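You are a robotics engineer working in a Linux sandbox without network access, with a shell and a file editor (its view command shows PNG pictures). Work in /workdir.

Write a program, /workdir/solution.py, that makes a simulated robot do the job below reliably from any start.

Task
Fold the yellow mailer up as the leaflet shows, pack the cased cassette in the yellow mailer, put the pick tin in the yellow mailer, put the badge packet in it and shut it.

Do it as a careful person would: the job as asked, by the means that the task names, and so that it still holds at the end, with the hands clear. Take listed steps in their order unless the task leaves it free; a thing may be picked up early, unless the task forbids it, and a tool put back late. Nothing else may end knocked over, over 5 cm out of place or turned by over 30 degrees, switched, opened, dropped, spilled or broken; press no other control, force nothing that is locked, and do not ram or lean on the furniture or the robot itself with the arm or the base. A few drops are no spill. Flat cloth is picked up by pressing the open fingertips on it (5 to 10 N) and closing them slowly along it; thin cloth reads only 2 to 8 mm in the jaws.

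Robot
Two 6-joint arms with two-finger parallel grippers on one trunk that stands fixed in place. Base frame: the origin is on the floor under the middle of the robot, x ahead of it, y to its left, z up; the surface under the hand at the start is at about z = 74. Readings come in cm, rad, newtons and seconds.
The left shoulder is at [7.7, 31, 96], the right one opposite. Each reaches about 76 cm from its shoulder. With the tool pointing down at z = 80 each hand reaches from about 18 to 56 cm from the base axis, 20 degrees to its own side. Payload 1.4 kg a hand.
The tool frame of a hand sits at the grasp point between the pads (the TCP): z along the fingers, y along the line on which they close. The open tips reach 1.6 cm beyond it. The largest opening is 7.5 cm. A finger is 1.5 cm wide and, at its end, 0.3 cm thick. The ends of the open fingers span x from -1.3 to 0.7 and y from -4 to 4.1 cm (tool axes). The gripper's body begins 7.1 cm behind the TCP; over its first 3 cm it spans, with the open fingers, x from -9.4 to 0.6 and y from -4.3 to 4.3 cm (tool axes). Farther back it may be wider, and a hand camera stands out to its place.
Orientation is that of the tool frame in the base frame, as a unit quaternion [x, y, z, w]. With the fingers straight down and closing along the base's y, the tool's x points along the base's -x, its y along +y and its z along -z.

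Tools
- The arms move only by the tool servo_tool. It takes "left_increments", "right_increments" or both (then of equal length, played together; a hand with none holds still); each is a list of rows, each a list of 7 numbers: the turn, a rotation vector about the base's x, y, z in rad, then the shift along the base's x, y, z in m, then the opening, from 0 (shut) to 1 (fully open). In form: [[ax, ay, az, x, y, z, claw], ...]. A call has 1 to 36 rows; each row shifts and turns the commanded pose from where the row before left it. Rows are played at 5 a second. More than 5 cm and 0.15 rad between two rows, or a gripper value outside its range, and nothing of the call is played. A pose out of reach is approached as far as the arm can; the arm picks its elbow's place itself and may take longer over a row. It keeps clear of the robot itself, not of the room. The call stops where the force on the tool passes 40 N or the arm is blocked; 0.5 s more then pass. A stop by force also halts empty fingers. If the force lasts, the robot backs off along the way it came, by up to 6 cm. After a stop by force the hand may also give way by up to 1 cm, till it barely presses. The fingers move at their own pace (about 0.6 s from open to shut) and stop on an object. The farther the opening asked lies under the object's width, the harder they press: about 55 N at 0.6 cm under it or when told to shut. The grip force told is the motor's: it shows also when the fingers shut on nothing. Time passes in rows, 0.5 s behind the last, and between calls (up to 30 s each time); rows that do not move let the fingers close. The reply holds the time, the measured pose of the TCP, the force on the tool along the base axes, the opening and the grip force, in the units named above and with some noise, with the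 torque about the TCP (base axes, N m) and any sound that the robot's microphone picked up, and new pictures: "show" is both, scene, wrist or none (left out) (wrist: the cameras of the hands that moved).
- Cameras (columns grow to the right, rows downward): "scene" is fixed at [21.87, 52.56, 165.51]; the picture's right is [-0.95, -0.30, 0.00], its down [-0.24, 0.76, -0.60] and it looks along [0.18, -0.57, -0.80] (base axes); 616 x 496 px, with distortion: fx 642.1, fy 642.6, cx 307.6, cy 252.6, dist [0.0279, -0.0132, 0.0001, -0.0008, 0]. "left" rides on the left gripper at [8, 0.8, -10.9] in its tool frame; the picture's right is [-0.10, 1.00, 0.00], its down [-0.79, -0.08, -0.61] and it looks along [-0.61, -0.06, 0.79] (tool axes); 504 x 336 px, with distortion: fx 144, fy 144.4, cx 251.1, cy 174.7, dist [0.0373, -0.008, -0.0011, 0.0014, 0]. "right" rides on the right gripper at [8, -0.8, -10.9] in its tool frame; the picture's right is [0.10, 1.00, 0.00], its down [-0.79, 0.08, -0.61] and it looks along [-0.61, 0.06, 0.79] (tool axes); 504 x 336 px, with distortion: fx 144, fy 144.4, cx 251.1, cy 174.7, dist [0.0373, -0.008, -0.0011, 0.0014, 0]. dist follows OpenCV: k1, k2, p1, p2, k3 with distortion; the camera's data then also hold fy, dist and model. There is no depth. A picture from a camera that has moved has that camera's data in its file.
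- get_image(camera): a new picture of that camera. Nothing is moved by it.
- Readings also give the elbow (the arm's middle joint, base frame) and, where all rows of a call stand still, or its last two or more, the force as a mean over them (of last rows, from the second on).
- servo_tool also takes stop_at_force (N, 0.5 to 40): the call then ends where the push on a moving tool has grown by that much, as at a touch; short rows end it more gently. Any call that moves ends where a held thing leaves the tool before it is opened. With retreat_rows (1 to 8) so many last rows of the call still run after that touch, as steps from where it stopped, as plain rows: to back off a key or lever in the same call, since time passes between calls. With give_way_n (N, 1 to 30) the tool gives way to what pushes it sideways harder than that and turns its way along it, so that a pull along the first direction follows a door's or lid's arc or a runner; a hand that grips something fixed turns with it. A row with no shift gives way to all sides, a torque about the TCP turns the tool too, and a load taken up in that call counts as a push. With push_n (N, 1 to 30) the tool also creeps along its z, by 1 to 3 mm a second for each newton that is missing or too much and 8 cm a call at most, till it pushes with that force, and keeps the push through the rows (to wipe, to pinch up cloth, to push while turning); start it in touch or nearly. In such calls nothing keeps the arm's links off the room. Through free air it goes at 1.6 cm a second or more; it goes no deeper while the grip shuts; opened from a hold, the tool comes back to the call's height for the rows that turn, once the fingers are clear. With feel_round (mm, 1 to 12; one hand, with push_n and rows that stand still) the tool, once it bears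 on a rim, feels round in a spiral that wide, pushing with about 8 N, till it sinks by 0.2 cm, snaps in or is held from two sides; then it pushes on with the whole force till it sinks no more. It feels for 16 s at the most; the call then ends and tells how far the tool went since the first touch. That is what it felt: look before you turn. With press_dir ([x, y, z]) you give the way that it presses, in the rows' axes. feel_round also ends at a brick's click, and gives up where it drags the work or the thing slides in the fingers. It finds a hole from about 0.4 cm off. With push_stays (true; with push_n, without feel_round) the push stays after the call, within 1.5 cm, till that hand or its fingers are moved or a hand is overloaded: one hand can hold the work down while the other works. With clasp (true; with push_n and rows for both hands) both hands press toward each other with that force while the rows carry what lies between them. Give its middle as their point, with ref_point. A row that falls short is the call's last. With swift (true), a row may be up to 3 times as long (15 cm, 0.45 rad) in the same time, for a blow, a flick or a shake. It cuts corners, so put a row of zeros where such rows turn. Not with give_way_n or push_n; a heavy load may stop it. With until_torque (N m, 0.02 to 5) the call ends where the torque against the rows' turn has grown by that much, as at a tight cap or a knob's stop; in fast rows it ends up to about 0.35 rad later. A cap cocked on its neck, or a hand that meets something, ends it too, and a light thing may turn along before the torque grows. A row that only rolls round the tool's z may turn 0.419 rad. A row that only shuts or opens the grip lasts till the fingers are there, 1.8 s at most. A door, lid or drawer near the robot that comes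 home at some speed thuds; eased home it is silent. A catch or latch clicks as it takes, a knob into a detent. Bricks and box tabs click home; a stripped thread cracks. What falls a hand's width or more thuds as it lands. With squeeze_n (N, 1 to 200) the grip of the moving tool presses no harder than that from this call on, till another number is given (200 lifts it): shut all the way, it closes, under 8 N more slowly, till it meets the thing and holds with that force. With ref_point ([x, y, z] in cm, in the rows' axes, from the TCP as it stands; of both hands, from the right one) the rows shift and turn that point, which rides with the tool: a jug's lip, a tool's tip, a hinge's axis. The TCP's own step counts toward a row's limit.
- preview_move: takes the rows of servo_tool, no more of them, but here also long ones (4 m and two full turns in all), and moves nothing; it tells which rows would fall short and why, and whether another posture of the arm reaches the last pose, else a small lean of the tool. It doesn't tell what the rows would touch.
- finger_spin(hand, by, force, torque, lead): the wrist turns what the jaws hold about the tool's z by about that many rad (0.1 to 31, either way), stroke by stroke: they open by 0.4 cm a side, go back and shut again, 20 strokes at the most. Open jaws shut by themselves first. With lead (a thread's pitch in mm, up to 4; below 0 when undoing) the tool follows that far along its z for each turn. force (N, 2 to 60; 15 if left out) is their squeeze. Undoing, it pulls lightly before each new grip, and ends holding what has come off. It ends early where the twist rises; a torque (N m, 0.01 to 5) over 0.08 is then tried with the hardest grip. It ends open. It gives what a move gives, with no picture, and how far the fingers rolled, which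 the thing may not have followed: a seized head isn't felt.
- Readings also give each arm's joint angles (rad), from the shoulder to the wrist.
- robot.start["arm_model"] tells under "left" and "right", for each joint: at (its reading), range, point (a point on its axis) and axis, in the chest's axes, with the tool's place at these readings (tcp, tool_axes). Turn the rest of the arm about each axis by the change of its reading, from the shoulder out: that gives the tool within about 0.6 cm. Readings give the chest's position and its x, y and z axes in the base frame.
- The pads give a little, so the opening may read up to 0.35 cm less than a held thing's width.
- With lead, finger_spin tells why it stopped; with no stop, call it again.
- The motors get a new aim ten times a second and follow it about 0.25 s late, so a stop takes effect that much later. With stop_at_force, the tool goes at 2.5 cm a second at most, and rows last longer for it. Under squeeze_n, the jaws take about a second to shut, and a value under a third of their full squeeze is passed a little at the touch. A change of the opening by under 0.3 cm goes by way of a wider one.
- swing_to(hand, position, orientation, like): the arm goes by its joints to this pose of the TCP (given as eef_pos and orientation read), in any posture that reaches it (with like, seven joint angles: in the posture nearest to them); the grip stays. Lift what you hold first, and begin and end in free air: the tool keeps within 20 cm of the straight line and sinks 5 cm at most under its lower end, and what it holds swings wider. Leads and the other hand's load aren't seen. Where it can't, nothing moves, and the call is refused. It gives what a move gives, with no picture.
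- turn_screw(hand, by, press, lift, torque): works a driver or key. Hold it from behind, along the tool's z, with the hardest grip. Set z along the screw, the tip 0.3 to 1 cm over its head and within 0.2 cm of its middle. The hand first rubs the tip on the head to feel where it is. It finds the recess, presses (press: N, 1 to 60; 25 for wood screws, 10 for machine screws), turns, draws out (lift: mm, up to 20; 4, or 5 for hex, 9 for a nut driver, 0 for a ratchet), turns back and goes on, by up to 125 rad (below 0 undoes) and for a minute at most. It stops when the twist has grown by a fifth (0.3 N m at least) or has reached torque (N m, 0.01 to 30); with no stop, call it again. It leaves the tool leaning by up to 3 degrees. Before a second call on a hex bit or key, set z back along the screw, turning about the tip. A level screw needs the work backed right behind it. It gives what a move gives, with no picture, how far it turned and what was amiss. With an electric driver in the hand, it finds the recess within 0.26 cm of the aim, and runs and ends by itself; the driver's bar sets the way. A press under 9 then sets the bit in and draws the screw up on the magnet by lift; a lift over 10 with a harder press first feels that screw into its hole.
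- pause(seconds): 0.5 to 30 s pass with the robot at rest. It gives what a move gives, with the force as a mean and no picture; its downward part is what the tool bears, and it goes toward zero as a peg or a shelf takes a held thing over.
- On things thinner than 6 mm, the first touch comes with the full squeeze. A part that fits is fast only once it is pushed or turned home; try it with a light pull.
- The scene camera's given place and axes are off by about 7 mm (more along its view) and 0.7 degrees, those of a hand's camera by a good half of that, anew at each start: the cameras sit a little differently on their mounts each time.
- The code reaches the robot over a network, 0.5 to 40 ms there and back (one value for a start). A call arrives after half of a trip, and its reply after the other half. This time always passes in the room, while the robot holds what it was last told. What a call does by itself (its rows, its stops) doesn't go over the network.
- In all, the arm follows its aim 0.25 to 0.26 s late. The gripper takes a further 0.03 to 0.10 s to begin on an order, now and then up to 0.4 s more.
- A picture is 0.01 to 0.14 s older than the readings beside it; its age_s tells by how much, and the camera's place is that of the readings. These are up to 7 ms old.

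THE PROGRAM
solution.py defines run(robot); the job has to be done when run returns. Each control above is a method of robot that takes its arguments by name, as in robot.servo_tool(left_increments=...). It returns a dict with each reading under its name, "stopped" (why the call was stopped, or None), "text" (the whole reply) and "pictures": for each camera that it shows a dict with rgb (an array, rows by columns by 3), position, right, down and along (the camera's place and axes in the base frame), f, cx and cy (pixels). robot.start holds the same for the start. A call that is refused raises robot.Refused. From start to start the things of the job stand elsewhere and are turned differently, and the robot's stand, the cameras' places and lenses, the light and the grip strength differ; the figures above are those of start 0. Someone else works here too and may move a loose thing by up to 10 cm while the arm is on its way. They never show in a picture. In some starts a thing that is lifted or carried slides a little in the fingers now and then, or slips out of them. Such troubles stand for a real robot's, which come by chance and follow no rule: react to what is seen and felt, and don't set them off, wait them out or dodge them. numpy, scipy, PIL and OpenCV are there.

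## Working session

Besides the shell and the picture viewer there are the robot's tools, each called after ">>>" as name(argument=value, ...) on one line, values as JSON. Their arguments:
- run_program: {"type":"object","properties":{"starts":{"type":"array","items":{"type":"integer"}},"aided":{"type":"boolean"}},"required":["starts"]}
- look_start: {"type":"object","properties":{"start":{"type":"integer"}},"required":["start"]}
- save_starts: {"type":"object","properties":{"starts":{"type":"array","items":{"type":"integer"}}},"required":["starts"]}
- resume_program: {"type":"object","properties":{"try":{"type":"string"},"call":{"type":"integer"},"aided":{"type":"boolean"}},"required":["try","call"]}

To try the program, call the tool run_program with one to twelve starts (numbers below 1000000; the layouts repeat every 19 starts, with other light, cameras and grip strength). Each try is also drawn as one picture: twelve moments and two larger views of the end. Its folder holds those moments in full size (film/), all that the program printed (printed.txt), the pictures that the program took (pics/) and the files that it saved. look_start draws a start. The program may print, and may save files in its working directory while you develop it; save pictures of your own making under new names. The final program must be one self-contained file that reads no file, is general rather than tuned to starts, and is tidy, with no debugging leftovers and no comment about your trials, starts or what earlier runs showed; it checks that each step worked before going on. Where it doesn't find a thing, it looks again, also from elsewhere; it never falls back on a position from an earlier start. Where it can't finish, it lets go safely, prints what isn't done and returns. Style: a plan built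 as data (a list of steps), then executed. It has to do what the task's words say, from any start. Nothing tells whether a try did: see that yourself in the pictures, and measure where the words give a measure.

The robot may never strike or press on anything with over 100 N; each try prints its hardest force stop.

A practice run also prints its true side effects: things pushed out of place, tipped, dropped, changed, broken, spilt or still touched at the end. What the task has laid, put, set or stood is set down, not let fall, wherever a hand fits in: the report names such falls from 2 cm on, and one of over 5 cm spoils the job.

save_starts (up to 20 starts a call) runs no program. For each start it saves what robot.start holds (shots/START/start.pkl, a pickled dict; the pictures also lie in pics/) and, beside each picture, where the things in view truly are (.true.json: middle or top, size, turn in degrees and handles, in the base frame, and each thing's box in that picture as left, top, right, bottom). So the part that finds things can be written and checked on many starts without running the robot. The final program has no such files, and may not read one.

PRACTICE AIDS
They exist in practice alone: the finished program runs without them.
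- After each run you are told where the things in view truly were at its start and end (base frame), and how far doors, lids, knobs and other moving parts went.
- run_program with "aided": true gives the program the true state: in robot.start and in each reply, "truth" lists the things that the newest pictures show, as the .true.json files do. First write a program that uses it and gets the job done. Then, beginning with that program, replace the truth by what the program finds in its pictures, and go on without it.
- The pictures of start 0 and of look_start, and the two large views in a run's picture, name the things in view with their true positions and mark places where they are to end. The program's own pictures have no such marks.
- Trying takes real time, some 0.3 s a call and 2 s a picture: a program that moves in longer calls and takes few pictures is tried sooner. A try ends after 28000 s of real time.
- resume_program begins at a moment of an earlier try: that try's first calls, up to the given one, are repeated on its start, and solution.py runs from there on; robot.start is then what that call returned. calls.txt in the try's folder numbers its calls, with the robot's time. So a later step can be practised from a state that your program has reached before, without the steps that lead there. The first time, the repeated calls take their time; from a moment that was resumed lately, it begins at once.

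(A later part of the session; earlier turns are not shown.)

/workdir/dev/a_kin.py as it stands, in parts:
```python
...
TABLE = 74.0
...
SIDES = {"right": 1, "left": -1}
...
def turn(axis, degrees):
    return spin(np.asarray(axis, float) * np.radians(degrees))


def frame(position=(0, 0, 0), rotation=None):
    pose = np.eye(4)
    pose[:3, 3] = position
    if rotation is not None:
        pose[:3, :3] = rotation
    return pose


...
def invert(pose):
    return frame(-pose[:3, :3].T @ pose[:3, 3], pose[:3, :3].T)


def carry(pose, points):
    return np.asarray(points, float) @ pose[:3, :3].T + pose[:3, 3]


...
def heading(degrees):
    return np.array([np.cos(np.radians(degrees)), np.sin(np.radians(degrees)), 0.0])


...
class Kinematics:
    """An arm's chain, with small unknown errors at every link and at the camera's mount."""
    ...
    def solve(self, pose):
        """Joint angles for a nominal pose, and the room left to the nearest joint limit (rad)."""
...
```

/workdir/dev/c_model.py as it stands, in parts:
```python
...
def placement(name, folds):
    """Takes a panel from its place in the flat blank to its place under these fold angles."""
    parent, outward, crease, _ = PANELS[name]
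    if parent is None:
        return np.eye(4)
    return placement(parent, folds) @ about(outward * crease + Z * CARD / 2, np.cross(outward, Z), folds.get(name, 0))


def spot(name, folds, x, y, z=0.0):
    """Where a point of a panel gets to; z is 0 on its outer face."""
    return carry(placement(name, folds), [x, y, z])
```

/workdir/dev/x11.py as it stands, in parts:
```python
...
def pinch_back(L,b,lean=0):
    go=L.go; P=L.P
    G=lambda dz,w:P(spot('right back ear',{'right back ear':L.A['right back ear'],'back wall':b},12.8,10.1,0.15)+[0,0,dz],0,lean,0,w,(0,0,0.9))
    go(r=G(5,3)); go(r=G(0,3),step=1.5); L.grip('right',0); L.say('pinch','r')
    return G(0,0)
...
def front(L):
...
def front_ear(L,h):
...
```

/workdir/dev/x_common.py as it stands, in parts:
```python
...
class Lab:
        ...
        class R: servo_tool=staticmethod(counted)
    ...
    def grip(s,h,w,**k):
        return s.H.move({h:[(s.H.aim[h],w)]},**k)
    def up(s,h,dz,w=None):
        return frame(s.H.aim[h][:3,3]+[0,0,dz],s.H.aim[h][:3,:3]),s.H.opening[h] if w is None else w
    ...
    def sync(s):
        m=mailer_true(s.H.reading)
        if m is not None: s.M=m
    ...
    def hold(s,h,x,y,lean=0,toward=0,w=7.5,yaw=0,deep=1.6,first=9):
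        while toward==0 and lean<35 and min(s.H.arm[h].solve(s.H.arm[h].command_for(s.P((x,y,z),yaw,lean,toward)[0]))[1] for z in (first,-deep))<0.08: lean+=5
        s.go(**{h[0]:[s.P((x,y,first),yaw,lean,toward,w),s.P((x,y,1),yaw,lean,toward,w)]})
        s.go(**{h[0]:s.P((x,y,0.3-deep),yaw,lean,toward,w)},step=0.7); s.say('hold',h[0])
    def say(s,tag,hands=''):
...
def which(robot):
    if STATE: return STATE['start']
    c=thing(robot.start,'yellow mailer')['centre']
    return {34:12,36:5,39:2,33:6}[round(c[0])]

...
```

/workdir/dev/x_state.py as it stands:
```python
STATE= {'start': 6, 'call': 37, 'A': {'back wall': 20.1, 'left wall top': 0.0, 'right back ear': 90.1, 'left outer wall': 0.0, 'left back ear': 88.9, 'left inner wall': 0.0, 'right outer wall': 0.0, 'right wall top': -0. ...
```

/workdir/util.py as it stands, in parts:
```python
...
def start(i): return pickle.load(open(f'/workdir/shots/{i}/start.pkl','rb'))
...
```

```bash
cd /workdir; cat dev/x_common.py dev/x11.py dev/x_cal.py
```

```text
import pickle, time
np.set_printoptions(precision=2,suppress=True,linewidth=200)
def thing(r,name):
    for t in r.get('truth',[]):
        if t['name']==name: return t
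def angles(r):
    return {t['name'][14:]:t['now'] for t in r.get('truth',[]) if 'now' in t and t['name'].startswith('yellow')}
def mailer_true(r):
    m=thing(r,'yellow mailer')
    return m and frame([m['centre'][0],m['centre'][1],TABLE],turn(Z,m['yaw']))
HAND=np.array([[x,y,z] for x in(-9.4,0.6) for y in(-4.3,4.3) for z in(-7.1,-10)]+[[x,y,z] for x in(6.7,9.3) for y in(-2,2) for z in(-9.6,-12.2)]+[[x,y,-20] for x in(-7.4,-1.4) for y in(-3,3)])
class Lab:
    def __init__(s,robot,start):
        if STATE: robot.start['arm_model']=STATE['arm']
        s.H=Hands(robot); s.M=mailer_true(robot.start); s.robot=robot; s.A={}; s.shown={}; s.calls=0
        for h in SIDES:
            s.H.arm[h].error=np.array(CAL[start,h]); s.H.aim[h]=s.H.pose(h)
            s.H.opening[h]=min(7.5,max(0.0,s.H.width(h)))
        old=robot.servo_tool
        if STATE:
            s.calls=STATE['call']; s.A=STATE['A']; s.shown=dict(s.A)
            for h in SIDES:
                s.H.command[h]=np.array(STATE['command'][h]); s.H.opening[h]=STATE['opening'][h]; s.H.aim[h]=s.H.arm[h].actual(s.H.command[h])
        s.log={}
        def counted(**k):
            s.calls+=1; r=old(**k); s.A.update(angles(r))
            s.log[s.calls]=dict(start=start,call=s.calls,A=dict(s.A),arm=robot.start['arm_model'],command={h:s.H.command[h].tolist() for h in SIDES},opening={h:float(s.H.opening[h]) for h in SIDES})
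            pickle.dump(s.log,open('log.pkl','wb')); return r
        class R: servo_tool=staticmethod(counted)
        s.H.robot=R
        s.tip={h:np.array([0.05,0,1.6]) for h in SIDES}
    def P(s,p,yaw=0,lean=0,toward=0,w=0,tip=(0.05,0,1.6)):
        R=s.M[:3,:3]@attitude(yaw+90,lean,toward+90); return frame(carry(s.M,p)-R@tip,R),w,np.array(tip)
    def side(s,sg,x,y,z,lean=60,w=3.75,yaw=0):
        return s.P((sg*x,y,z),yaw,lean,sg*90+yaw,w,(0.05,-sg*(w/2+0.3),1.6))
    def go(s,l=None,r=None,**k):
        p={}
        for h,a in (('left',l),('right',r)):
            if a is not None:
                a=a if isinstance(a,list) else [a]
                p[h]=[b[:2] for b in a]
                if len(a[-1])>2: s.tip[h]=a[-1][2]
                for b in a:
                    q=carry(b[0],HAND); d=np.maximum(q[:,0]-16,np.maximum(q[:,2]-86.3,abs(q[:,1])-42)).min()
                    if d<0.5: print('PLATE',h,round(d,1))
                    if q[:,2].min()<74.3: print('TABLE',h,round(q[:,2].min(),1))
        out=s.H.move(p,**k)
        for h in p:
            e=np.linalg.norm(gap(s.H.command[h],s.H.read_pose(h))[:3])
            if e>3.8: print('LAG',h,round(e,1))
        return out
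    def grip(s,h,w,**k):
        return s.H.move({h:[(s.H.aim[h],w)]},**k)
    def up(s,h,dz,w=None):
        return frame(s.H.aim[h][:3,3]+[0,0,dz],s.H.aim[h][:3,:3]),s.H.opening[h] if w is None else w
    def at(s,h): return carry(invert(s.M),carry(s.H.pose(h),s.tip[h]))
    def sync(s):
        m=mailer_true(s.H.reading)
        if m is not None: s.M=m
    def moved(s,T,g,w=None):
        return s.M@T@invert(s.M)@g[0],g[1] if w is None else w,g[2]
    def hold(s,h,x,y,lean=0,toward=0,w=7.5,yaw=0,deep=1.6,first=9):
        while toward==0 and lean<35 and min(s.H.arm[h].solve(s.H.arm[h].command_for(s.P((x,y,z),yaw,lean,toward)[0]))[1] for z in (first,-deep))<0.08: lean+=5
        s.go(**{h[0]:[s.P((x,y,first),yaw,lean,toward,w),s.P((x,y,1),yaw,lean,toward,w)]})
        s.go(**{h[0]:s.P((x,y,0.3-deep),yaw,lean,toward,w)},step=0.7); s.say('hold',h[0])
    def say(s,tag,hands=''):
        H=s.H; r=H.reading; o=f"{tag}[{s.calls}]"
        for h in SIDES:
            if h[0] in hands:
                p=carry(invert(s.M),carry(H.pose(h),s.tip[h])); f=s.M[:3,:3].T@H.force(h)
                o+=f" {h[0]}({p[0]:.1f},{p[1]:.1f},{p[2]:.1f} F{f[0]:.0f},{f[1]:.0f},{f[2]:.0f} w{H.width(h):.1f})"
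        m=mailer_true(r); d=gap(np.eye(4),invert(s.M)@m) if m is not None else np.zeros(6); t=thing(r,'yellow mailer')
        ab=lambda n:''.join(w[0] for w in n.split())
        s.A.update(angles(r))
        for k,v in angles(r).items():
            if abs(v-s.shown.get(k,0))>1.5: o+=f" {ab(k)}{v:.0f}"; s.shown[k]=v
        if t and (abs(d).max()>0.15 or abs(d[5])>0.015 or t['tilt']>1): o+=f" M{d[0]:.1f},{d[1]:.1f},{np.degrees(d[5]):.0f},t{t['tilt']}"
        if r['stopped']: o+=' STOP '+str(r['stopped'])[:60]
        o+=''.join(' '+l for l in r['text'].split('\n') if 'sound' in l or 'hear' in l or 'click' in l)
        print(o)
def which(robot):
    if STATE: return STATE['start']
    c=thing(robot.start,'yellow mailer')['centre']
    return {34:12,36:5,39:2,33:6}[round(c[0])]

def guarded(f):
    def run(robot):
        try: f(robot)
        except Exception as e:
            import traceback; t=traceback.extract_tb(e.__traceback__); print('FAIL',repr(e)[:300],[(a.name,a.lineno) for a in t[1:4]])
    return run
def back_ear(L,h):
    go=L.go; S=L.say; sg=SIDES[h]; o='left' if sg>0 else 'right'; n=h+' back ear'
    mv=lambda pts,**k: go(**{h[0]:[L.side(sg,p[0],9.5,p[1],p[2] if len(p)>2 else 62) for p in pts]},**k)
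    go(**{h[0]:L.side(sg,17,5,12,40),o[0]:L.P((-sg*5,5,12),0,15,0,4)}); L.hold(o,-sg*3.5,9.5,10,w=4,deep=3.4,first=9); mv([(15.8,2)])
    for k in range(5):
        mv([(15.6,-0.4)],step=1); mv([(12.8,-0.3)],step=0.5)
        if k and L.A.get(n,0)>8: break
        mv([(12,-0.4)]+[(9+3.2*np.cos(a),0.15+4.6*np.sin(a)) for a in np.radians(range(10,61,10))],step=1)
        mv([(15,4.5),(15.8,1.5)],step=1.5); S('off')
    mv([(*spot('right back ear',{'right back ear':a},13,9.5,0)[::2],max(52,62-a/10)) for a in [*range(10,171,16),180,190]],step=1.2)
    mv([(6,4,52),(8,8,52)],step=2); go(**{h[0]:L.side(sg,14,3,14,30),o[0]:L.up(o,11)}); S('free')
    assert L.A[n]>80
def back_ears(L):
    back_ear(L,'left'); L.sync(); back_ear(L,'right')
def pinch_back(L,b,lean=0):
    go=L.go; P=L.P
    G=lambda dz,w:P(spot('right back ear',{'right back ear':L.A['right back ear'],'back wall':b},12.8,10.1,0.15)+[0,0,dz],0,lean,0,w,(0,0,0.9))
    go(r=G(5,3)); go(r=G(0,3),step=1.5); L.grip('right',0); L.say('pinch','r')
    return G(0,0)
def walls(L):
    go=L.go; S=L.say; P=L.P
    go(l=P((-14,-2,14),w=0))
    g=pinch_back(L,0)
    M2=frame((35,-6.5,TABLE),turn(Z,-90)); g=(M2@invert(L.M)@g[0],*g[1:]); L.M=M2; go(r=g,step=1.5); S('moved','r')
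    B=lambda a,dy=0:L.moved(frame((0,dy,0))@placement('back wall',{'back wall':a}),g,0)
    go(r=[B(a) for a in range(10,61,10)],step=1.5); S('bw','r')
    go(r=[B(45,1),B(27,3.5)],step=1.5); L.grip('right',3); L.sync(); S('rel','r')
    b=L.A['back wall']; g=pinch_back(L,b)
def tilt(L):
    go=L.go; S=L.say; P=L.P; g=(L.H.aim['right'],0,np.array([0,0,0.9]))
    B=lambda a,dy=0:L.moved(frame((0,dy,0))@placement('back wall',{'back wall':a}),g,0)
    L.hold('left',-7,-7.6,20,-90,0,-90,2.0,10)
    F=lambda a:L.moved(about(np.array([0,-5.9,0.15]),X,a),g,0)
    go(r=[F(a) for a in range(8,65,8)],step=1.5); S('tip','lr')
    go(r=[F(a) for a in range(56,23,-8)],step=2); go(l=L.P((-12,-7.6,12),-90,20,-90))
    go(r=[F(a) for a in (16,8,0)],step=2); S('down','r')
    go(r=[B(a) for a in range(10,61,10)],step=1.5); S('bw','r')
    go(r=[B(a) for a in (45,30,15)],step=1.5); L.grip('right',3); go(r=L.up('right',8)); S('rel','r')
def front(L):
    go=L.go; S=L.say; P=L.P
    L.hold('right',16.5,3.5,deep=2.0,first=13); L.sync()
    a0=L.A['front wall']; assert a0>10
    def N(a,push=0,dz=0):
        if a<90: p=spot('front wall',{'front wall':a},-1.5-1.5,-13.15+push,0)+[0,-0.15,dz-1.6]
        else: p=spot('front wall',{'front wall':a},-3,-11.8,0)
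        return P(p,-90,20,-45 if a<90 else -75,0,(0.05,0.3,1.6))
    go(l=[N(a0,-1.5,7),N(a0,-1.2)],step=3); S('front','l')
    go(l=[N(a0,1.4)],step=0.5); S('touch','l')
    go(l=[N(a,1.4) for a in np.linspace(a0,55,5)[1:]],step=1); S('55','l')
    go(l=[N(a,0.6) for a in (67,80,92,105)],step=1); S('105','l')
    go(l=[N(a) for a in (120,135,150)],step=1); S('150','l')
    go(l=[N(a) for a in (165,175,187)],step=1,show='both'); S('187','l')
    go(l=[N(a) for a in (160,135,110,90)]+[N(80,-0.5,0),N(80,-0.5,5)],step=1.5); S('back','l')
def front_ear(L,h):
    go=L.go; S=L.say; P=L.P; sg=SIDES[h]; fw=L.A['front wall']; assert fw>70; n=h+' front ear'
    def G(a,w,dz=0):
        p=spot(n,{'front wall':fw,n:a},sg*13.2,-10.4,0.15)+[0,0,dz]
        return {h[0]:[P(p,-sg*min(65,90-a),0,0,w,(0.05,0,1.6))]}
    go(**G(0,4,6)); go(**G(0,4),step=1.5); L.grip(h,0.5); S('fork',h[0])
    for A in (range(15,91,15),range(105,171,13)):
        go(**{h[0]:[G(a,0.5)[h[0]][0] for a in A]},step=1); S('ear',h[0])
    go(**G(170,0.5,4),step=1.5,show='both'); S('out',h[0])
@guarded
def run(robot):
    n=which(robot); L=Lab(robot,n); go=L.go; S=L.say; P=L.P
    if not STATE:
        back_ears(L); L.sync()
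        walls(L); L.sync()
    if L.calls<=37: tilt(L); L.sync()
    front(L); L.sync()
    front_ear(L,'left')
    go(P((-16.5,3.5,13),w=7.5),L.up('right',13)); L.hold('left',-16.5,3.5,deep=2.0,first=13); L.sync()
    front_ear(L,'right')
    go(L.up('left',15),P((16.5,3.5,15),w=7.5),show='both'); S('end')
CAL={(5, 'right'): [0.91456, 0.33806, -0.11304, -0.00337, -0.00863, -0.00884, -0.17985, -0.08594, -0.00615, 0.00469, 0.00963, -0.04287, -0.1712, -0.08146, -0.08277, -0.04861, -0.01797, 0.00622, -0.12708, 0.13315, 0.03824, -0.02809, 0.04719, 0.03761, -0.00424, 0.00701, 0.0057, 0.01349, -0.01274, 0.00288, 0.12915, 0.218, -0.1709, -0.00348, -0.00231, -0.00112], (5, 'left'): [0.26932, -0.18416, -0.27489, 0.00889, -0.00966, -0.00437, -0.17482, 0.0833, -0.01497, -0.01051, -0.01302, -0.03506, -0.20941, 0.10357, -0.01029, -0.04979, 0.01001, 0.1067, -0.06265, -0.01205, 0.08304, 0.07065, -0.05197, 0.08357, 0.0021, 0.00236, 0.00182, -0.01372, 0.00627, 0.02952, -0.32703, -0.2363, -0.38292, 0.00479, 0.00336, 0.00032], (2, 'right'): [0.96968, 0.42203, -0.07378, -0.00649, -0.0112, 0.00178, -0.19924, -0.11831, -0.00402, 0.00596, -0.01142, -0.11349, -0.17832, -0.10742, -0.0977, -0.03328, -0.03186, 0.0374, -0.11181, 0.11808, 0.12281, 0.00201, -0.00488, 0.12207, 0.00085, 0.00774, 0.00607, 0.00931, 0.00211, -0.05339, -0.00996, -0.01843, -0.56068, -0.00644, -0.00233, -0.00152], (2, 'left'): [-0.70947, -0.82526, -0.51602, 0.01632, -0.02205, 0.01131, -0.24121, -0.11966, -0.02809, -0.03104, -0.01607, -0.12697, -0.27207, -0.13487, -0.10547, -0.00189, -0.00171, 0.05298, 0.03665, -0.08049, 0.08909, -0.06361, 0.02101, 0.09128, -0.00542, 0.00377, 0.00569, -0.04863, -0.03439, -0.02087, 0.29221, 0.10632, -0.41667, 0.00214, -0.00195, 0.00016], (12, 'right'): [1.51637, 0.05177, 0.03124, -0.00776, -0.01398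, 0.00783, -0.22378, -0.06882, 0.0017, -0.02431, 0.04649, -0.08797, -0.20038, -0.05529, -0.07541, -0.08162, 0.01336, 0.09391, -0.10047, 0.0477, -0.00957, -0.0403, 0.01943, -0.00959, 0.00375, 0.01032, 0.00834, 0.0177, 0.02418, 0.04861, 0.18536, 0.08854, 0.0441, -0.00626, -0.0077, 0.00087], (12, 'left'): [-0.06893, -0.35663, -0.28204, 0.00928, -0.01659, -0.00089, -0.08385, -0.08167, -0.01536, 0.07955, 0.04152, -0.01762, -0.08698, -0.08403, -0.01403, -0.04197, -0.0501, 0.23135, -0.02238, -0.07393, 0.12693, -0.04274, 0.02838, 0.12914, 0.00042, 0.00734, -0.00011, -0.00073, 0.02456, 0.00093, 0.19627, 0.14353, -0.58992, 0.00336, -0.00831, -0.00082], (6, 'right'): [1.34104, -0.08701, 0.10729, -0.00868, -0.00633, -0.00053, -0.16404, -0.05104, 0.00584, -0.0409, 0.02316, -0.10804, -0.17359, -0.0568, -0.04672, -0.0546, 0.01491, 0.12017, -0.06393, 0.03107, 0.06429, -0.09271, -0.02607, 0.06373, -0.00025, 0.0065, 0.00587, 0.01876, -0.0325, -0.06807, 0.42482, -0.11825, -0.29451, -0.00274, -0.00534, -0.00159], (6, 'left'): [-1.90219, -0.25113, -0.15143, 0.00751, -0.01587, 0.00872, -0.18044, 0.08869, -0.00824, 0.06702, -0.05122, -0.20577, -0.25392, 0.13024, -0.00767, -0.06526, 0.02357, 0.22407, -0.07832, 0.00844, 0.02295, -0.01521, -0.02334, 0.02156, -0.00418, 0.0076, -0.00307, -0.07767, -0.02018, 0.01064, 0.07179, -0.10656, -0.0983, 0.0012, -0.00789, 0.00021]}
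```

```bash
cd /workdir; ls runs/026_start6 runs/026_start6/film runs/026_start6/pics; cat runs/026_start6/printed.txt | head -60; ls start0 start0/pics; cat util.py mont.py fit0.py
```

```text
runs/026_start6:
calls.txt
film
film.png
log.pkl
pics
printed.txt
solution.py

runs/026_start6/film:
00_0s.png
01_11s.png
02_19s.png
03_29s.png
04_35s.png
05_46s.png
06_53s.png
07_64s.png
08_70s.png
09_81s.png
10_88s.png
11_96s.png

runs/026_start6/pics:
071_left.json
071_left.png
071_scene.json
071_scene.png
hold[39] l(-7.0,-7.5,0.2 F-3,-2,13 w0.0)
tip[40] r(10.1,-4.0,14.8 F2,4,1 w0.2) l(-6.4,-7.6,0.3 F-2,-3,11 w0.0) rbe86 low2 fw51 bw27 lbe87 M1.1,-3.5,-8,t52
down[43] r(8.9,8.6,5.1 F-0,-4,2 w0.2) rbe90 bw19 low1 fw22 M-0.1,-0.2,-1,t3
bw[44] r(8.9,3.2,5.4 F0,0,6 w0.2) bw76 M-0.2,0.3,-1,t0
rel[47] r(8.8,6.9,13.3 F3,-6,-2 w3.0) bw29 M-0.2,-0.2,-1,t0
hold[49] r(16.5,3.4,0.3 F1,-5,12 w7.5)
front[50] l(-2.9,-14.2,1.6 F-1,-1,3 w0.0)
touch[51] l(-3.1,-12.6,0.4 F-3,-4,2 w0.0) fw17
55[52] l(-3.7,-10.9,2.2 F-5,-6,-0 w0.0) fw32 M-0.1,0.8,-2,t0
105[53] l(-4.4,-7.0,5.0 F-3,-4,-0 w0.0) row4 fw52 M-0.4,3.1,-8,t4
LAG left 4.7
150[54] l(-5.7,-4.9,2.3 F-7,-7,3 w0.0) row-0 fw31 rbe97 bw32 M0.4,6.4,-15,t0
LAG left 5.3
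187[55] l(-6.2,-4.5,-0.1 F-5,-7,9 w0.0) fw11 rbe103 bw34 M0.8,7.4,-18,t0
back[56] l(-3.1,-7.6,10.7 F0,-0,-1 w0.0) fw24 M0.8,7.4,-18,t0
FAIL AssertionError() [('run', 453), ('front_ear', 437)]
start0:
pics

start0/pics:
000_left.json
000_left.png
000_right.json
000_right.png
000_scene.json
000_scene.png
import cv2, numpy as np, pickle, json
def proj(cam,P):
    P=np.asarray(P,float)-cam['position']
    x=P@np.asarray(cam['right']); y=P@np.asarray(cam['down']); z=P@np.asarray(cam['along'])
    x=x/z;y=y/z
    k1,k2,p1,p2,k3=cam['dist']
    r2=x*x+y*y
    f=1+k1*r2+k2*r2**2+k3*r2**3
    xd=x*f+2*p1*x*y+p2*(r2+2*x*x); yd=y*f+p1*(r2+2*y*y)+2*p2*x*y
    return np.stack([cam['f']*xd+cam['cx'],cam['fy']*yd+cam['cy']],-1)
def truth(i):
    T={}
    for c in ['scene','left','right']:
        for t in json.load(open(f'/workdir/shots/{i}/pics/000_{c}.true.json'))['things']: T[t['name']]=t
    return T
def start(i): return pickle.load(open(f'/workdir/shots/{i}/start.pkl','rb'))
def ortho(cam,o,ex,ey,xr,yr,s):
    xs=np.arange(xr[0],xr[1],1/s); ys=np.arange(yr[1],yr[0],-1/s)
    X,Y=np.meshgrid(xs,ys)
    P=np.asarray(o)+X[...,None]*np.asarray(ex)+Y[...,None]*np.asarray(ey)
    uv=proj(cam,P).astype(np.float32)
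    return cv2.remap(cam['rgb'],uv[...,0],uv[...,1],cv2.INTER_CUBIC)
import sys,cv2,numpy as np
# usage: mont.py out cols scale files...
out,cols,sc=sys.argv[1],int(sys.argv[2]),float(sys.argv[3]); ims=[]
for f in sys.argv[4:]:
    crop=None
    if ':' in f: f,c=f.split(':'); crop=list(map(int,c.split(',')))
    i=cv2.imread(f)
    if crop: i=i[crop[1]:crop[3],crop[0]:crop[2]]
    i=cv2.resize(i,None,fx=sc,fy=sc,interpolation=cv2.INTER_CUBIC if sc>1 else cv2.INTER_AREA)
    cv2.putText(i,f.split('/')[-1][:-4],(3,14),0,.5,(255,0,0),1); ims.append(i)
h=max(i.shape[0] for i in ims);w=max(i.shape[1] for i in ims)
ims=[np.pad(i,((0,h-i.shape[0]),(0,w-i.shape[1]),(0,0))) for i in ims]
while len(ims)%cols: ims.append(np.zeros_like(ims[0]))
cv2.imwrite(out,np.vstack([np.hstack(ims[k:k+cols]) for k in range(0,len(ims),cols)]))
from util import *
from scipy.spatial.transform import Rotation as Rot
from scipy.ndimage import map_coordinates
np.set_printoptions(precision=2,suppress=True,linewidth=200)
half=[(0,-12.1),(0.55,-12.25),(0.95,-12.6),(1.1,-13.15),(9,-13.15),(11.9,-12.8),(14.35,-11.4),(14.35,-6.1),(16.63,-6.0),(16.63,-5.65),(24.25,-5.35),(24.25,-4.1),(24.55,-4.1),(24.55,-2.1),(24.25,-2.1),(24.25,2.1),(24.55,2.1),(24.55,4.1),(24.25,4.1),(24.25,5.35),(16.63,5.65),(16.63,6.0),(14.35,6.1),(14.35,11.4),(11.9,12.8),(9,13.0),(8.3,13.3),(9.5,13.7),(10.7,14.3),(12,15.3),(13.3,16.7),(14.6,18.3),(14.6,21.75),(8.3,24.1),(8.3,24.75),(7.85,24.75),(7.8,29.5),(7.5,30.5),(6.8,31.2),(5.8,31.55),(0,31.55)]
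P=np.array(half+[(-x,y) for x,y in half[::-1]][1:-1])
pts=[];tan=[]
for a,b in zip(P,np.roll(P,-1,0)):
    L=np.linalg.norm(b-a)
    if L<1: continue
    n=int(L/0.5)
    for t in (np.arange(n)+.5)/n: pts.append(a+(b-a)*t); tan.append((b-a)/L)
pts=np.c_[pts,np.zeros(len(pts))];tan=np.c_[tan,np.zeros(len(pts))]
def yel(a):
    a=a.astype(np.float32); return (a[...,1]-a[...,2])/(a.sum(-1)+30)
def moved(cam,p):
    R=Rot.from_rotvec(p[3:]).as_matrix(); c=dict(cam)
    c['position']=np.array(cam['position'])+p[:3]
    for k in ('right','down','along'): c[k]=R@cam[k]
    return c
def fit(cam,m):
    y=np.radians(m['yaw']); R=Rot.from_rotvec([0,0,y]).as_matrix(); o=np.array(m['centre']);o[2]=74.25
    W=pts@R.T+o; Tn=tan@R.T; N=np.cross(Tn,[0,0,1])
    Y=cv2.GaussianBlur(yel(cam['rgb']),(0,0),0.7); G=cam['rgb'].astype(np.float32).max(-1)
    p=np.zeros(6)
    for rng in (20,15,10,6,4,3,3,3):
        c=moved(cam,p); uv=proj(c,W); t=proj(c,W+0.05*Tn)-uv; n=np.c_[t[:,1],-t[:,0]]; n/=np.linalg.norm(n,axis=1)[:,None]
        n*=np.sign(((proj(c,W+0.05*N)-uv)*n).sum(1))[:,None]
        s=np.arange(-rng-2,rng+2.01,.5)
        Q=uv[:,None]+s[None,:,None]*n[:,None]
        v=map_coordinates(Y,[Q[...,1],Q[...,0]],order=1,cval=np.nan); g=map_coordinates(G,[Q[...,1],Q[...,0]],order=1)
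        d=v[:,:-4]-v[:,4:]; d=np.nan_to_num(d); k=np.clip(d.argmax(1),1,d.shape[1]-2); i=np.arange(len(k))
        a,b,cc=d[i,k-1],d[i,k],d[i,k+1]; off=s[k+2]+0.5*np.clip(0.5*(a-cc)/(a-2*b+cc-1e-9),-1,1)
        ok=(b>0.06)&(g[i,np.minimum(k+7,len(s)-1)]>90)&(((W-c['position'])@c['along'])>3)
        if ok.sum()<40: return None
        tgt=uv+off[:,None]*n
        for it in range(4):
            f=lambda p:((proj(moved(cam,p),W[ok])-tgt[ok])*n[ok]).sum(1)
            r=f(p); J=np.stack([(f(p+1e-4*e)-r)/1e-4 for e in np.eye(6)],1); w=1/(1+(r/(rng/5))**2)
            Pr=np.diag([1,1,1,400,400,400.])*0.3
            p=p-np.linalg.solve(J.T@(J*w[:,None])+Pr,J.T@(w*r)+Pr@p)
    return p,ok.sum(),np.median(np.abs(r))
if __name__=='__main__':
  for i in range(19):
    T=truth(i); d=start(i)
    for c in ('scene','left','right'):
        cam=d['pictures'][c]; r=fit(cam,T['yellow mailer'])
        if r is None or r[1]<150: continue
        p=r[0]; ex=''
        if c!='scene':
            tcp=np.array(d[c+'_eef_pos']); ex=Rot.from_rotvec(p[3:]).apply(tcp-cam['position'])+cam['position']+p[:3]-tcp
        print(i,c,p[:3],np.degrees(p[3:]),r[1],round(r[2],2),ex)
```

View /workdir/start0/pics/000_scene.png

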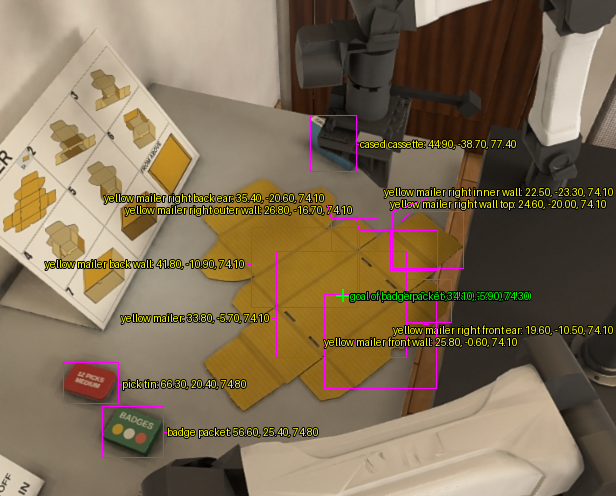

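```bash
cd /workdir; cat > off.py <<'E'
# offline helpers
import pickle
exec(open('dev/a_kin.py').read()); exec(open('dev/c_model.py').read())
np.set_printoptions(precision=2,suppress=True,linewidth=200)
st=pickle.load(open('shots/6/start.pkl','rb'))
K={h:Kinematics(st['arm_model'][h],np.array(st['chest position'])) for h in SIDES}
HAND=np.array([[x,y,z] for x in(-9.4,0.6) for y in(-4.3,4.3) for z in(-7.1,-10)]+[[x,y,z] for x in(6.7,9.3) for y in(-2,2) for z in(-9.6,-12.2)]+[[x,y,-20] for x in(-7.4,-1.4) for y in(-3,3)])
def clear(T):
    q=carry(T,HAND); return np.maximum(q[:,0]-16,np.maximum(q[:,2]-86.3,abs(q[:,1])-42)).min(), q[:,2].min()-74
E
cat > t7.py <<'E'
from off import *
print(np.degrees(K['left'].limits).round())
for xc,yc in ((38.5,-8),(38.5,4),(42,-8),(42,4)):
  M=frame((xc,yc,74),turn(Z,-90))
  for beta in (35,45,55):
    for s in (1,-1):
        z=heading(90-beta); y=s*Z; R=np.c_[np.cross(y,z),y,z]
        G=frame(np.array([-4.5,-11.6,0.15])-R@[0.05,0,1.6],R)
        o=[]
        for a in (40,50,90,120,135,150):
            T=M@placement('front wall',{'front wall':a})@G
            if a<=50: T[2,3]-=2
            q,room=K['left'].solve(T); c=clear(T)
            o.append(f"{a}:{np.degrees(room):4.0f},{c[0]:4.1f},{c[1]:4.1f}")
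        print(xc,yc,beta,s,' '.join(o))
E
python3 t7.py
```

```text
[[-148.  173.]
 [ -88.  118.]
 [   2.  175.]
 [ -88.   88.]
 [   2.  178.]
 [-118.  118.]]
38.5 -8 35 1 40:  27,-2.0, 2.8 50:  31, 0.1, 4.2 90:  62,12.3, 9.7 120:  34,19.1, 7.4 135:   1,22.0, 5.5 150: -51,23.9, 2.7
38.5 -8 35 -1 40:  -5,-1.9,-0.4 50:  -9, 1.2, 1.1 90: -14,12.3, 7.6 120:  -7,16.6, 4.4 135:  -1,18.8, 2.3 150: -11,20.9, 0.1
38.5 -8 45 1 40:   9,-2.2, 1.2 50:  24, 0.1, 2.3 90:  53,12.3, 7.2 120:  36,18.4, 5.3 135:  24,20.2, 3.7 150: -20,21.7, 2.0
38.5 -8 45 -1 40:  -9,-1.5,-1.8 50:  -6, 1.4,-0.7 90: -15,12.3, 5.3 120: -12,15.5, 2.5 135:  -7,17.2, 0.8 150:   2,18.9,-1.0
38.5 -8 55 1 40:  -7,-1.6,-0.5 50:   9, 0.4, 0.3 90:  45,12.3, 4.7 120:  29,17.1, 3.1 135:  22,18.4, 2.0 150:  16,19.5, 0.7
38.5 -8 55 -1 40: -16,-0.9,-3.2 50:  -5, 1.4,-2.4 90: -18,12.3, 3.1 120: -20,14.4, 0.6 135: -17,15.6,-0.8 150: -10,17.0,-2.1
38.5 4 35 1 40:  -7,-2.0, 2.8 50:   6, 0.1, 4.2 90:  45,12.3, 9.7 120:  29,19.1, 7.4 135:   3,22.0, 5.5 150: -33,23.9, 2.7
38.5 4 35 -1 40: -30,-1.9,-0.4 50:   1, 1.2, 1.1 90:   9,12.3, 7.6 120:  15,16.6, 4.4 135:  12,18.8, 2.3 150: -11,20.9, 0.1
38.5 4 45 1 40: -29,-2.2, 1.2 50:   3, 0.1, 2.3 90:  40,12.3, 7.2 120:  36,18.4, 5.3 135:  11,20.2, 3.7 150: -21,21.7, 2.0
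38.5 4 45 -1 40: -29,-1.5,-1.8 50:  -4, 1.4,-0.7 90:  12,12.3, 5.3 120:  16,15.5, 2.5 135:  19,17.2, 0.8 150:  -2,18.9,-1.0
38.5 4 55 1 40: -42,-1.6,-0.5 50: -13, 0.4, 0.3 90:  35,12.3, 4.7 120:  28,17.1, 3.1 135:  20,18.4, 2.0 150:  -8,19.5, 0.7
38.5 4 55 -1 40: -25,-0.9,-3.2 50:  -4, 1.4,-2.4 90:  13,12.3, 3.1 120:  17,14.4, 0.6 135:  19,15.6,-0.8 150:   6,17.0,-2.1
42 -8 35 1 40:  28,-0.4, 2.8 50:  34, 2.5, 4.2 90:  63,15.8, 9.7 120:  24,22.6, 7.4 135: -28,25.5, 5.5 150: -84,27.4, 2.7
42 -8 35 -1 40:  -2, 0.9,-0.4 50:  -6, 3.3, 1.1 90: -10,15.8, 7.6 120:  -4,20.1, 4.4 135:   1,22.3, 2.3 150: -26,24.4, 0.1
42 -8 45 1 40:  12, 0.4, 1.2 50:  29, 3.6, 2.3 90:  54,15.8, 7.2 120:  36,21.9, 5.3 135:   1,23.7, 3.7 150: -53,25.2, 2.0
42 -8 45 -1 40:  -1, 2.0,-1.8 50:  -3, 4.4,-0.7 90: -11,15.8, 5.3 120:  -8,19.0, 2.5 135:  -3,20.7, 0.8 150:  -6,22.4,-1.0
42 -8 55 1 40:  -2,-0.4,-0.5 50:  14, 2.5, 0.3 90:  46,15.8, 4.7 120:  29,20.6, 3.1 135:  22,21.9, 2.0 150: -16,23.0, 0.7
42 -8 55 -1 40:  -7, 2.6,-3.2 50:  -2, 4.9,-2.4 90: -15,15.8, 3.1 120: -16,17.9, 0.6 135: -13,19.1,-0.8 150:  -5,20.5,-2.1
42 4 35 1 40:  -1,-0.4, 2.8 50:  11, 2.5, 4.2 90:  54,15.8, 9.7 120:  21,22.6, 7.4 135: -12,25.5, 5.5 150: -49,27.4, 2.7
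42 4 35 -1 40: -14, 0.9,-0.4 50:  10, 3.3, 1.1 90:  11,15.8, 7.6 120:  16,20.1, 4.4 135:   4,22.3, 2.3 150: -27,24.4, 0.1
42 4 45 1 40: -16, 0.4, 1.2 50:   9, 3.6, 2.3 90:  47,15.8, 7.2 120:  28,21.9, 5.3 135:  -0,23.7, 3.7 150: -32,25.2, 2.0
42 4 45 -1 40: -14, 2.0,-1.8 50:  10, 4.4,-0.7 90:  14,15.8, 5.3 120:  17,19.0, 2.5 135:  11,20.7, 0.8 150: -13,22.4,-1.0
42 4 55 1 40: -26,-0.4,-0.5 50:   2, 2.5, 0.3 90:  36,15.8, 4.7 120:  28,20.6, 3.1 135:  10,21.9, 2.0 150: -30,23.0, 0.7
42 4 55 -1 40: -11, 2.6,-3.2 50:   9, 4.9,-2.4 90:  15,15.8, 3.1 120:  18,17.9, 0.6 135:  19,19.1,-0.8 150:  -3,20.5,-2.1
```

```bash
cd /workdir; cat > mk.sh <<'E'
#!/bin/bash
# mk.sh FILE [RUN STEP]: builds solution.py; with RUN and STEP it goes on after that step
cd /workdir
python3 - "$@" > dev/x_state.py <<'P'
import sys,pickle,glob
if len(sys.argv)>2:
    f=glob.glob(f'runs/{sys.argv[2]}*/log.pkl')[0]; s=pickle.load(open(f,'rb'))[sys.argv[3]]; print('STATE=',repr(s)); print(f.split('/')[1],'call',s['call'],file=sys.stderr)
else: print('STATE=None')
P
cat dev/a_kin.py dev/b_move.py dev/c_model.py dev/x_state.py dev/x_common.py dev/x_cal.py $1 > solution.py; python3 -m py_compile solution.py
E
python3 - <<'E'
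s=open('/workdir/dev/x_common.py').read()
s=s.replace("""            s.log[s.calls]=dict(start=start,call=s.calls,A=dict(s.A),arm=robot.start['arm_model'],command={h:s.H.command[h].tolist() for h in SIDES},opening={h:float(s.H.opening[h]) for h in SIDES})
            pickle.dump(s.log,open('log.pkl','wb')); return r""","""            return r""")
s=s.replace("""        s.log={}
""","""        s.log={}; s.start=start
        if STATE: s.M=np.array(STATE['M']); s.log[STATE['step']]=STATE
""")
s=s.replace("""    def P(s,p""","""    def mark(s,step):
        s.log[step]=dict(step=step,start=s.start,call=s.calls,A=dict(s.A),M=s.M.tolist(),arm=s.robot.start['arm_model'],command={h:s.H.command[h].tolist() for h in SIDES},opening={h:float(s.H.opening[h]) for h in SIDES})
        pickle.dump(s.log,open('log.pkl','wb'))
    def P(s,p""",1)
s+='''
def steps(robot,plan):
    L=Lab(robot,which(robot)); names=[p[0] for p in plan]
    for name,f,*a in plan[names.index(STATE['step'])+1 if STATE else 0:]:
        print('#',name); f(L,*a); L.sync(); L.mark(name)
'''
open('/workdir/dev/x_common.py','w').write(s)
s=open('/workdir/dev/x11.py').read()
a=s.index('def front(L)'); b=s.index('def front_ear'); c=s.index('@guarded')
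new='''def front(L):
    go=L.go; S=L.say; P=L.P
    a0=L.A['front wall']; assert a0>10
    def att(a,beta):
        z=heading(90-beta); return placement('front wall',{'front wall':a})[:3,:3]@np.c_[np.cross(Z,z),Z,z]
    def G(a,ah,w,u=5.6,off=0.15,beta=45,back=0,side=0):
        R=att(ah,beta); tip=np.array([0.05,side*w/2,1.6]); p=spot('front wall',{'front wall':a},-4.5,-5.9-u,off)-back*R[:,2]
        return L.M@frame(p-R@tip,R),w,tip
    go(l=[P((-12,-10,13),-45,20,-45,4),G(a0,55,4,6.0,-0.9,back=5,side=-1)],step=3)
    go(l=G(a0,55,4,5.8,-0.9,side=-1),step=1); S('under','l')
    go(l=[G(40,58,2.5,5.5,0,side=-1),G(60,60,0,5.5)],step=0.7); S('pinch','l')
    go(l=[G(a,a,0,5.5) for a in range(70,131,10)],step=1.5); S('130','l')
    go(l=[G(135,130,2.4,5.5,0,side=-1),G(145,115,3,5.5,0,35,side=-1),G(155,100,3.5,5.5,0,25,side=-1)],step=1); S('pivot','l')
    go(l=[G(170,90,3.5,5.5,0,20,side=-1),G(190,90,3.5,5.5,0,20,side=-1)],step=0.7,show='both'); S('flat','l')
    go(l=[G(a,90,3.5,5.5,0,20,side=-1) for a in (165,150,135)]+[G(135,90,3.5,5.5,0,20,5,side=-1)],step=1.5); S('off','l')
'''
s=s[:a]+new+s[b:c]+'''def front_ears(L):
    go=L.go; P=L.P
    L.hold('right',16.5,3.5,deep=2.0,first=13); L.sync()
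    front_ear(L,'left')
    go(P((-16.5,3.5,13),w=7.5),L.up('right',13)); L.hold('left',-16.5,3.5,deep=2.0,first=13); L.sync()
    front_ear(L,'right')
    go(L.up('left',15),P((16.5,3.5,15),w=7.5),show='both'); L.say('end')
def shift(L):
    g=pinch_back(L,L.A['back wall'])
    M2=frame((39.5,-6.5,TABLE),turn(Z,-90)); g=(M2@invert(L.M)@g[0],*g[1:]); L.M=M2; L.go(r=g,step=1.5); L.say('moved','r')
    L.grip('right',3); L.go(r=L.up('right',8)); L.go(r=L.P((16,5,14)))
@guarded
def run(robot):
    steps(robot,[('ears',back_ears),('walls',walls),('tilt',tilt),('shift',shift),('front',front),('fears',front_ears)])
'''
open('/workdir/dev/x13.py','w').write(s)
E
./mk.sh dev/x13.py
```

```text
(no output)
```

>>> run_program(starts=[6], aided=true)

```text
start 6: the program ran to its end; ended at 106 s after 63 calls; force stops 0; side effects: mailer right inner is still touched; picture: runs/027_start6/film.png
truly, at the start (base frame, cm): yellow mailer middle [32.6, -3.9, 74.1], turned -103.0 degrees; cased cassette middle [50.3, -36.3, 77.4], turned -44.0 degrees; yellow mailer inside top [33.0, -3.9, 74.3], turned -103.0 degrees; pick tin middle [27.3, 22.3, 74.8], turned -118.0 degrees; badge packet middle [37.1, 27.4, 74.8], turned -1.0 degrees; yellow mailer right outer wall middle [29.5, -16.5, 74.1], turned to -0.0 degrees (shut 90.0, open 0.0); yellow mailer right wall top middle [28.6, -20.4, 74.1], turned to 0.0 degrees (shut 90.0, open 0.0); yellow mailer right back ear middle [39.0, -17.4, 74.1], turned to 0.0 degrees (shut 90.0, open 0.0); yellow mailer right front ear middle [20.7, -13.0, 74.1], turned to -0.0 degrees (shut 90.0, open 0.0); yellow mailer left front ear middle [26.1, 9.7, 74.1], turned to -0.0 degrees (shut 90.0, open 0.0); yellow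 mailer left wall top middle [36.5, 12.7, 74.1], turned to 0.0 degrees (shut 90.0, open 0.0); yellow mailer right inner wall middle [27.7, -24.2, 74.1], turned to 0.0 degrees (shut 90.0, open 0.0); yellow mailer left outer wall middle [35.6, 8.8, 74.1], turned to -0.0 degrees (shut 90.0, open 0.0); yellow mailer back wall middle [41.9, -6.1, 74.1], turned to -0.0 degrees (shut 90.0, open 0.0); yellow mailer left inner wall middle [37.4, 16.5, 74.1], turned to 0.0 degrees (shut 90.0, open 0.0); yellow mailer front wall middle [23.3, -1.6, 74.1], turned to -0.0 degrees (shut 90.0, open 0.0)
truly, at the end (base frame, cm): yellow mailer middle [46.0, -8.2, 74.2], turned -102.0 degrees; cased cassette middle [50.5, -36.7, 77.4], turned -42.0 degrees; yellow mailer inside top [46.4, -8.3, 74.3], turned -102.0 degrees; pick tin middle [27.3, 22.3, 74.8], turned -118.0 degrees; badge packet middle [37.1, 27.4, 74.8], turned -1.0 degrees; yellow mailer right wall top middle [42.6, -24.9, 74.1], turned to -0.0 degrees (shut 90.0, open 0.0); yellow mailer right outer wall middle [43.4, -21.0, 74.1], turned to -0.0 degrees (shut 90.0, open 0.0); yellow mailer right inner wall middle [41.8, -28.7, 74.1], turned to 0.1 degrees (shut 90.0, open 0.0); yellow mailer left front ear middle [40.8, 4.7, 77.2], turned to 1.0 degrees (shut 90.0, open 0.0); yellow mailer right back ear middle [51.3, -18.5, 78.4], turned to 89.5 degrees (shut 90.0, open 0.0); yellow mailer front wall middle [38.4, -6.7, 77.3], turned to 59.0 degrees (shut 90.0, open 0.0); yellow mailer right front ear middle [36.1, -18.1, 77.2], turned to 0.1 degrees (shut 90.0, open 0.0); yellow mailer left outer wall middle [48.6, 4.5, 74.2], turned to -0.0 degrees (shut 90.0, open 0.0); yellow mailer right lid wing middle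 [60.0, -22.3, 81.8], turned to 0.1 degrees (shut 90.0, open 0.0); yellow mailer left wall top middle [49.4, 8.4, 74.2], turned to 0.1 degrees (shut 90.0, open 0.0); yellow mailer left back ear middle [54.9, -0.7, 78.4], turned to 86.2 degrees (shut 90.0, open 0.0)
truly, parts that move: yellow mailer right outer wall turns from 90 (shut) to 0 (open) degrees: -0 at the start, -0 to 0.3 on the way, -0 at the end; yellow mailer right wall top turns from 90 (shut) to 0 (open) degrees: 0 at the start, 0 to 0.1 on the way, -0 at the end; yellow mailer right back ear turns from 90 (shut) to 0 (open) degrees: 0 at the start, 0 to 172 on the way, 89.5 at the end; yellow mailer right front ear turns from 90 (shut) to 0 (open) degrees: -0 at the start, -0 to 0.1 on the way, 0.1 at the end; yellow mailer left front ear turns from 90 (shut) to 0 (open) degrees: -0 at the start, -0 to 1.7 on the way, 1 at the end; yellow mailer left wall top turns from 90 (shut) to 0 (open) degrees: 0 at the start, 0 to 0.2 on the way, 0.1 at the end; yellow mailer right inner wall turns from 90 (shut) to 0 (open) degrees: 0 at the start, 0 to 0.1 on the way, 0.1 at the end; yellow mailer left outer wall turns from 90 (shut) to 0 (open) degrees: -0 at the start, -0.2 to 3.1 on the way, -0 at the end
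# ears
hold[3] r(3.3,9.5,0.2 F4,-6,18 w4.0)
off[8] lbe23 M0.0,0.0,-1,t0
free[13] lbe89 M0.0,0.0,-1,t0
hold[16] l(-3.2,9.5,0.2 F-4,-9,13 w4.0)
off[21] rbe14 M-0.9,0.3,0,t0
free[26] rbe90 M-0.9,0.3,0,t0
# walls
pinch[30] r(9.0,10.1,4.1 F-0,-1,1 w0.2)
moved[31] r(9.2,9.2,4.1 F2,-6,0 w0.2) l2 M0.2,-1.1,0,t1
bw[32] r(8.9,5.0,6.0 F1,1,6 w0.2) bw57 l-2 M-0.2,0.2,-1,t0
rel[34] r(9.1,8.4,5.4 F1,-2,-0 w3.0) bw20
pinch[37] r(8.9,8.6,5.3 F0,1,1 w0.2)
# tilt
hold[39] l(-7.0,-7.5,0.2 F-3,-2,11 w0.0) M0.0,0.0,-1,t0
tip[40] r(10.2,-4.0,14.8 F-1,4,1 w0.2) l(-6.4,-7.6,0.3 F-2,-3,10 w0.0) rbe85 lfe2 fw50 low2 bw30 lbe86 M1.2,-3.4,-8,t50
down[43] r(8.9,8.6,5.3 F3,-9,-0 w0.2) rbe89 bw20 low0 fw22 M-0.1,-0.1,-1,t2
bw[44] r(8.8,3.2,5.4 F0,0,5 w0.2) bw77 M-0.3,0.5,-1,t0
rel[47] r(8.9,7.0,13.3 F-3,2,-3 w3.0) bw29 M-0.3,0.0,-1,t0
# shift
pinch[50] r(8.9,7.7,5.7 F0,-2,1 w0.2)
moved[51] r(8.8,7.4,5.7 F2,-4,0 w0.2)
# front
under[56] l(-4.6,-11.8,1.2 F-3,-1,3 w4.0) M0.1,0.2,0,t0
pinch[57] l(-4.1,-8.2,5.5 F1,-1,-4 w0.4) fw48 M0.5,0.5,0,t7
130[58] l(-4.2,-2.2,5.1 F-2,-4,2 w0.3) fw121 M0.8,1.1,0,t6
pivot[59] l(-4.5,-1.8,2.8 F3,3,2 w3.5) fw89 bw32 M1.4,4.8,-7,t0
flat[60] l(-4.4,-0.8,0.3 F-7,-8,5 w3.5) fw75 bw36 M1.9,6.6,-11,t0
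off[61] l(-6.2,-2.4,8.2 F-0,1,-1 w3.5) fw59 M1.8,6.6,-12,t0
# fears
hold[63] r(16.3,3.5,0.4 F2,-4,9 w7.5)
FAIL AssertionError() [('run', 466), ('steps', 389), ('front_ears', 456)]
```

```bash
cd /workdir; python3 - <<'E'
s=open('/workdir/dev/x13.py').read()
s=s.replace("back=0,side=0):","back=0,side=0,deep=0):").replace("-back*R[:,2]\n","-back*R[:,2]-deep*Z\n")
a=s.index("    go(l=[G(40,58"); b=s.index("def front_ear(")
s=s[:a]+'''    go(l=[G(40,58,2.5,5.5,0,side=-1),G(60,60,0,5.5,deep=0.8)],step=0.7); S('pinch','l')
    go(l=[G(a,a,0,5.5,deep=1+a/130) for a in (*range(70,131,10),136)],step=1.5); S('136','l')
    go(l=[G(140,136,2.4,5.5,0,side=-1,deep=2.5)],step=1); S('open','l')
    go(l=[G(150,120,3,5.5,0,35,side=-1,deep=2.5),G(160,100,3.5,5.5,0,25,side=-1,deep=2.5)],step=1); S('pivot','l')
    go(l=[G(172,90,3.5,5.5,0,20,side=-1,deep=2.5)],step=0.7,show='both'); S('flat','l')
    go(l=[G(a,90,3.5,5.5,0,20,side=-1) for a in (165,150,135)]+[G(135,90,3.5,5.5,0,20,5,side=-1)],step=1.5); S('off','l')
'''+s[b:]
open('/workdir/dev/x13.py','w').write(s)
E
./mk.sh dev/x13.py 027 shift
```

```text
027_start6 call 54
```

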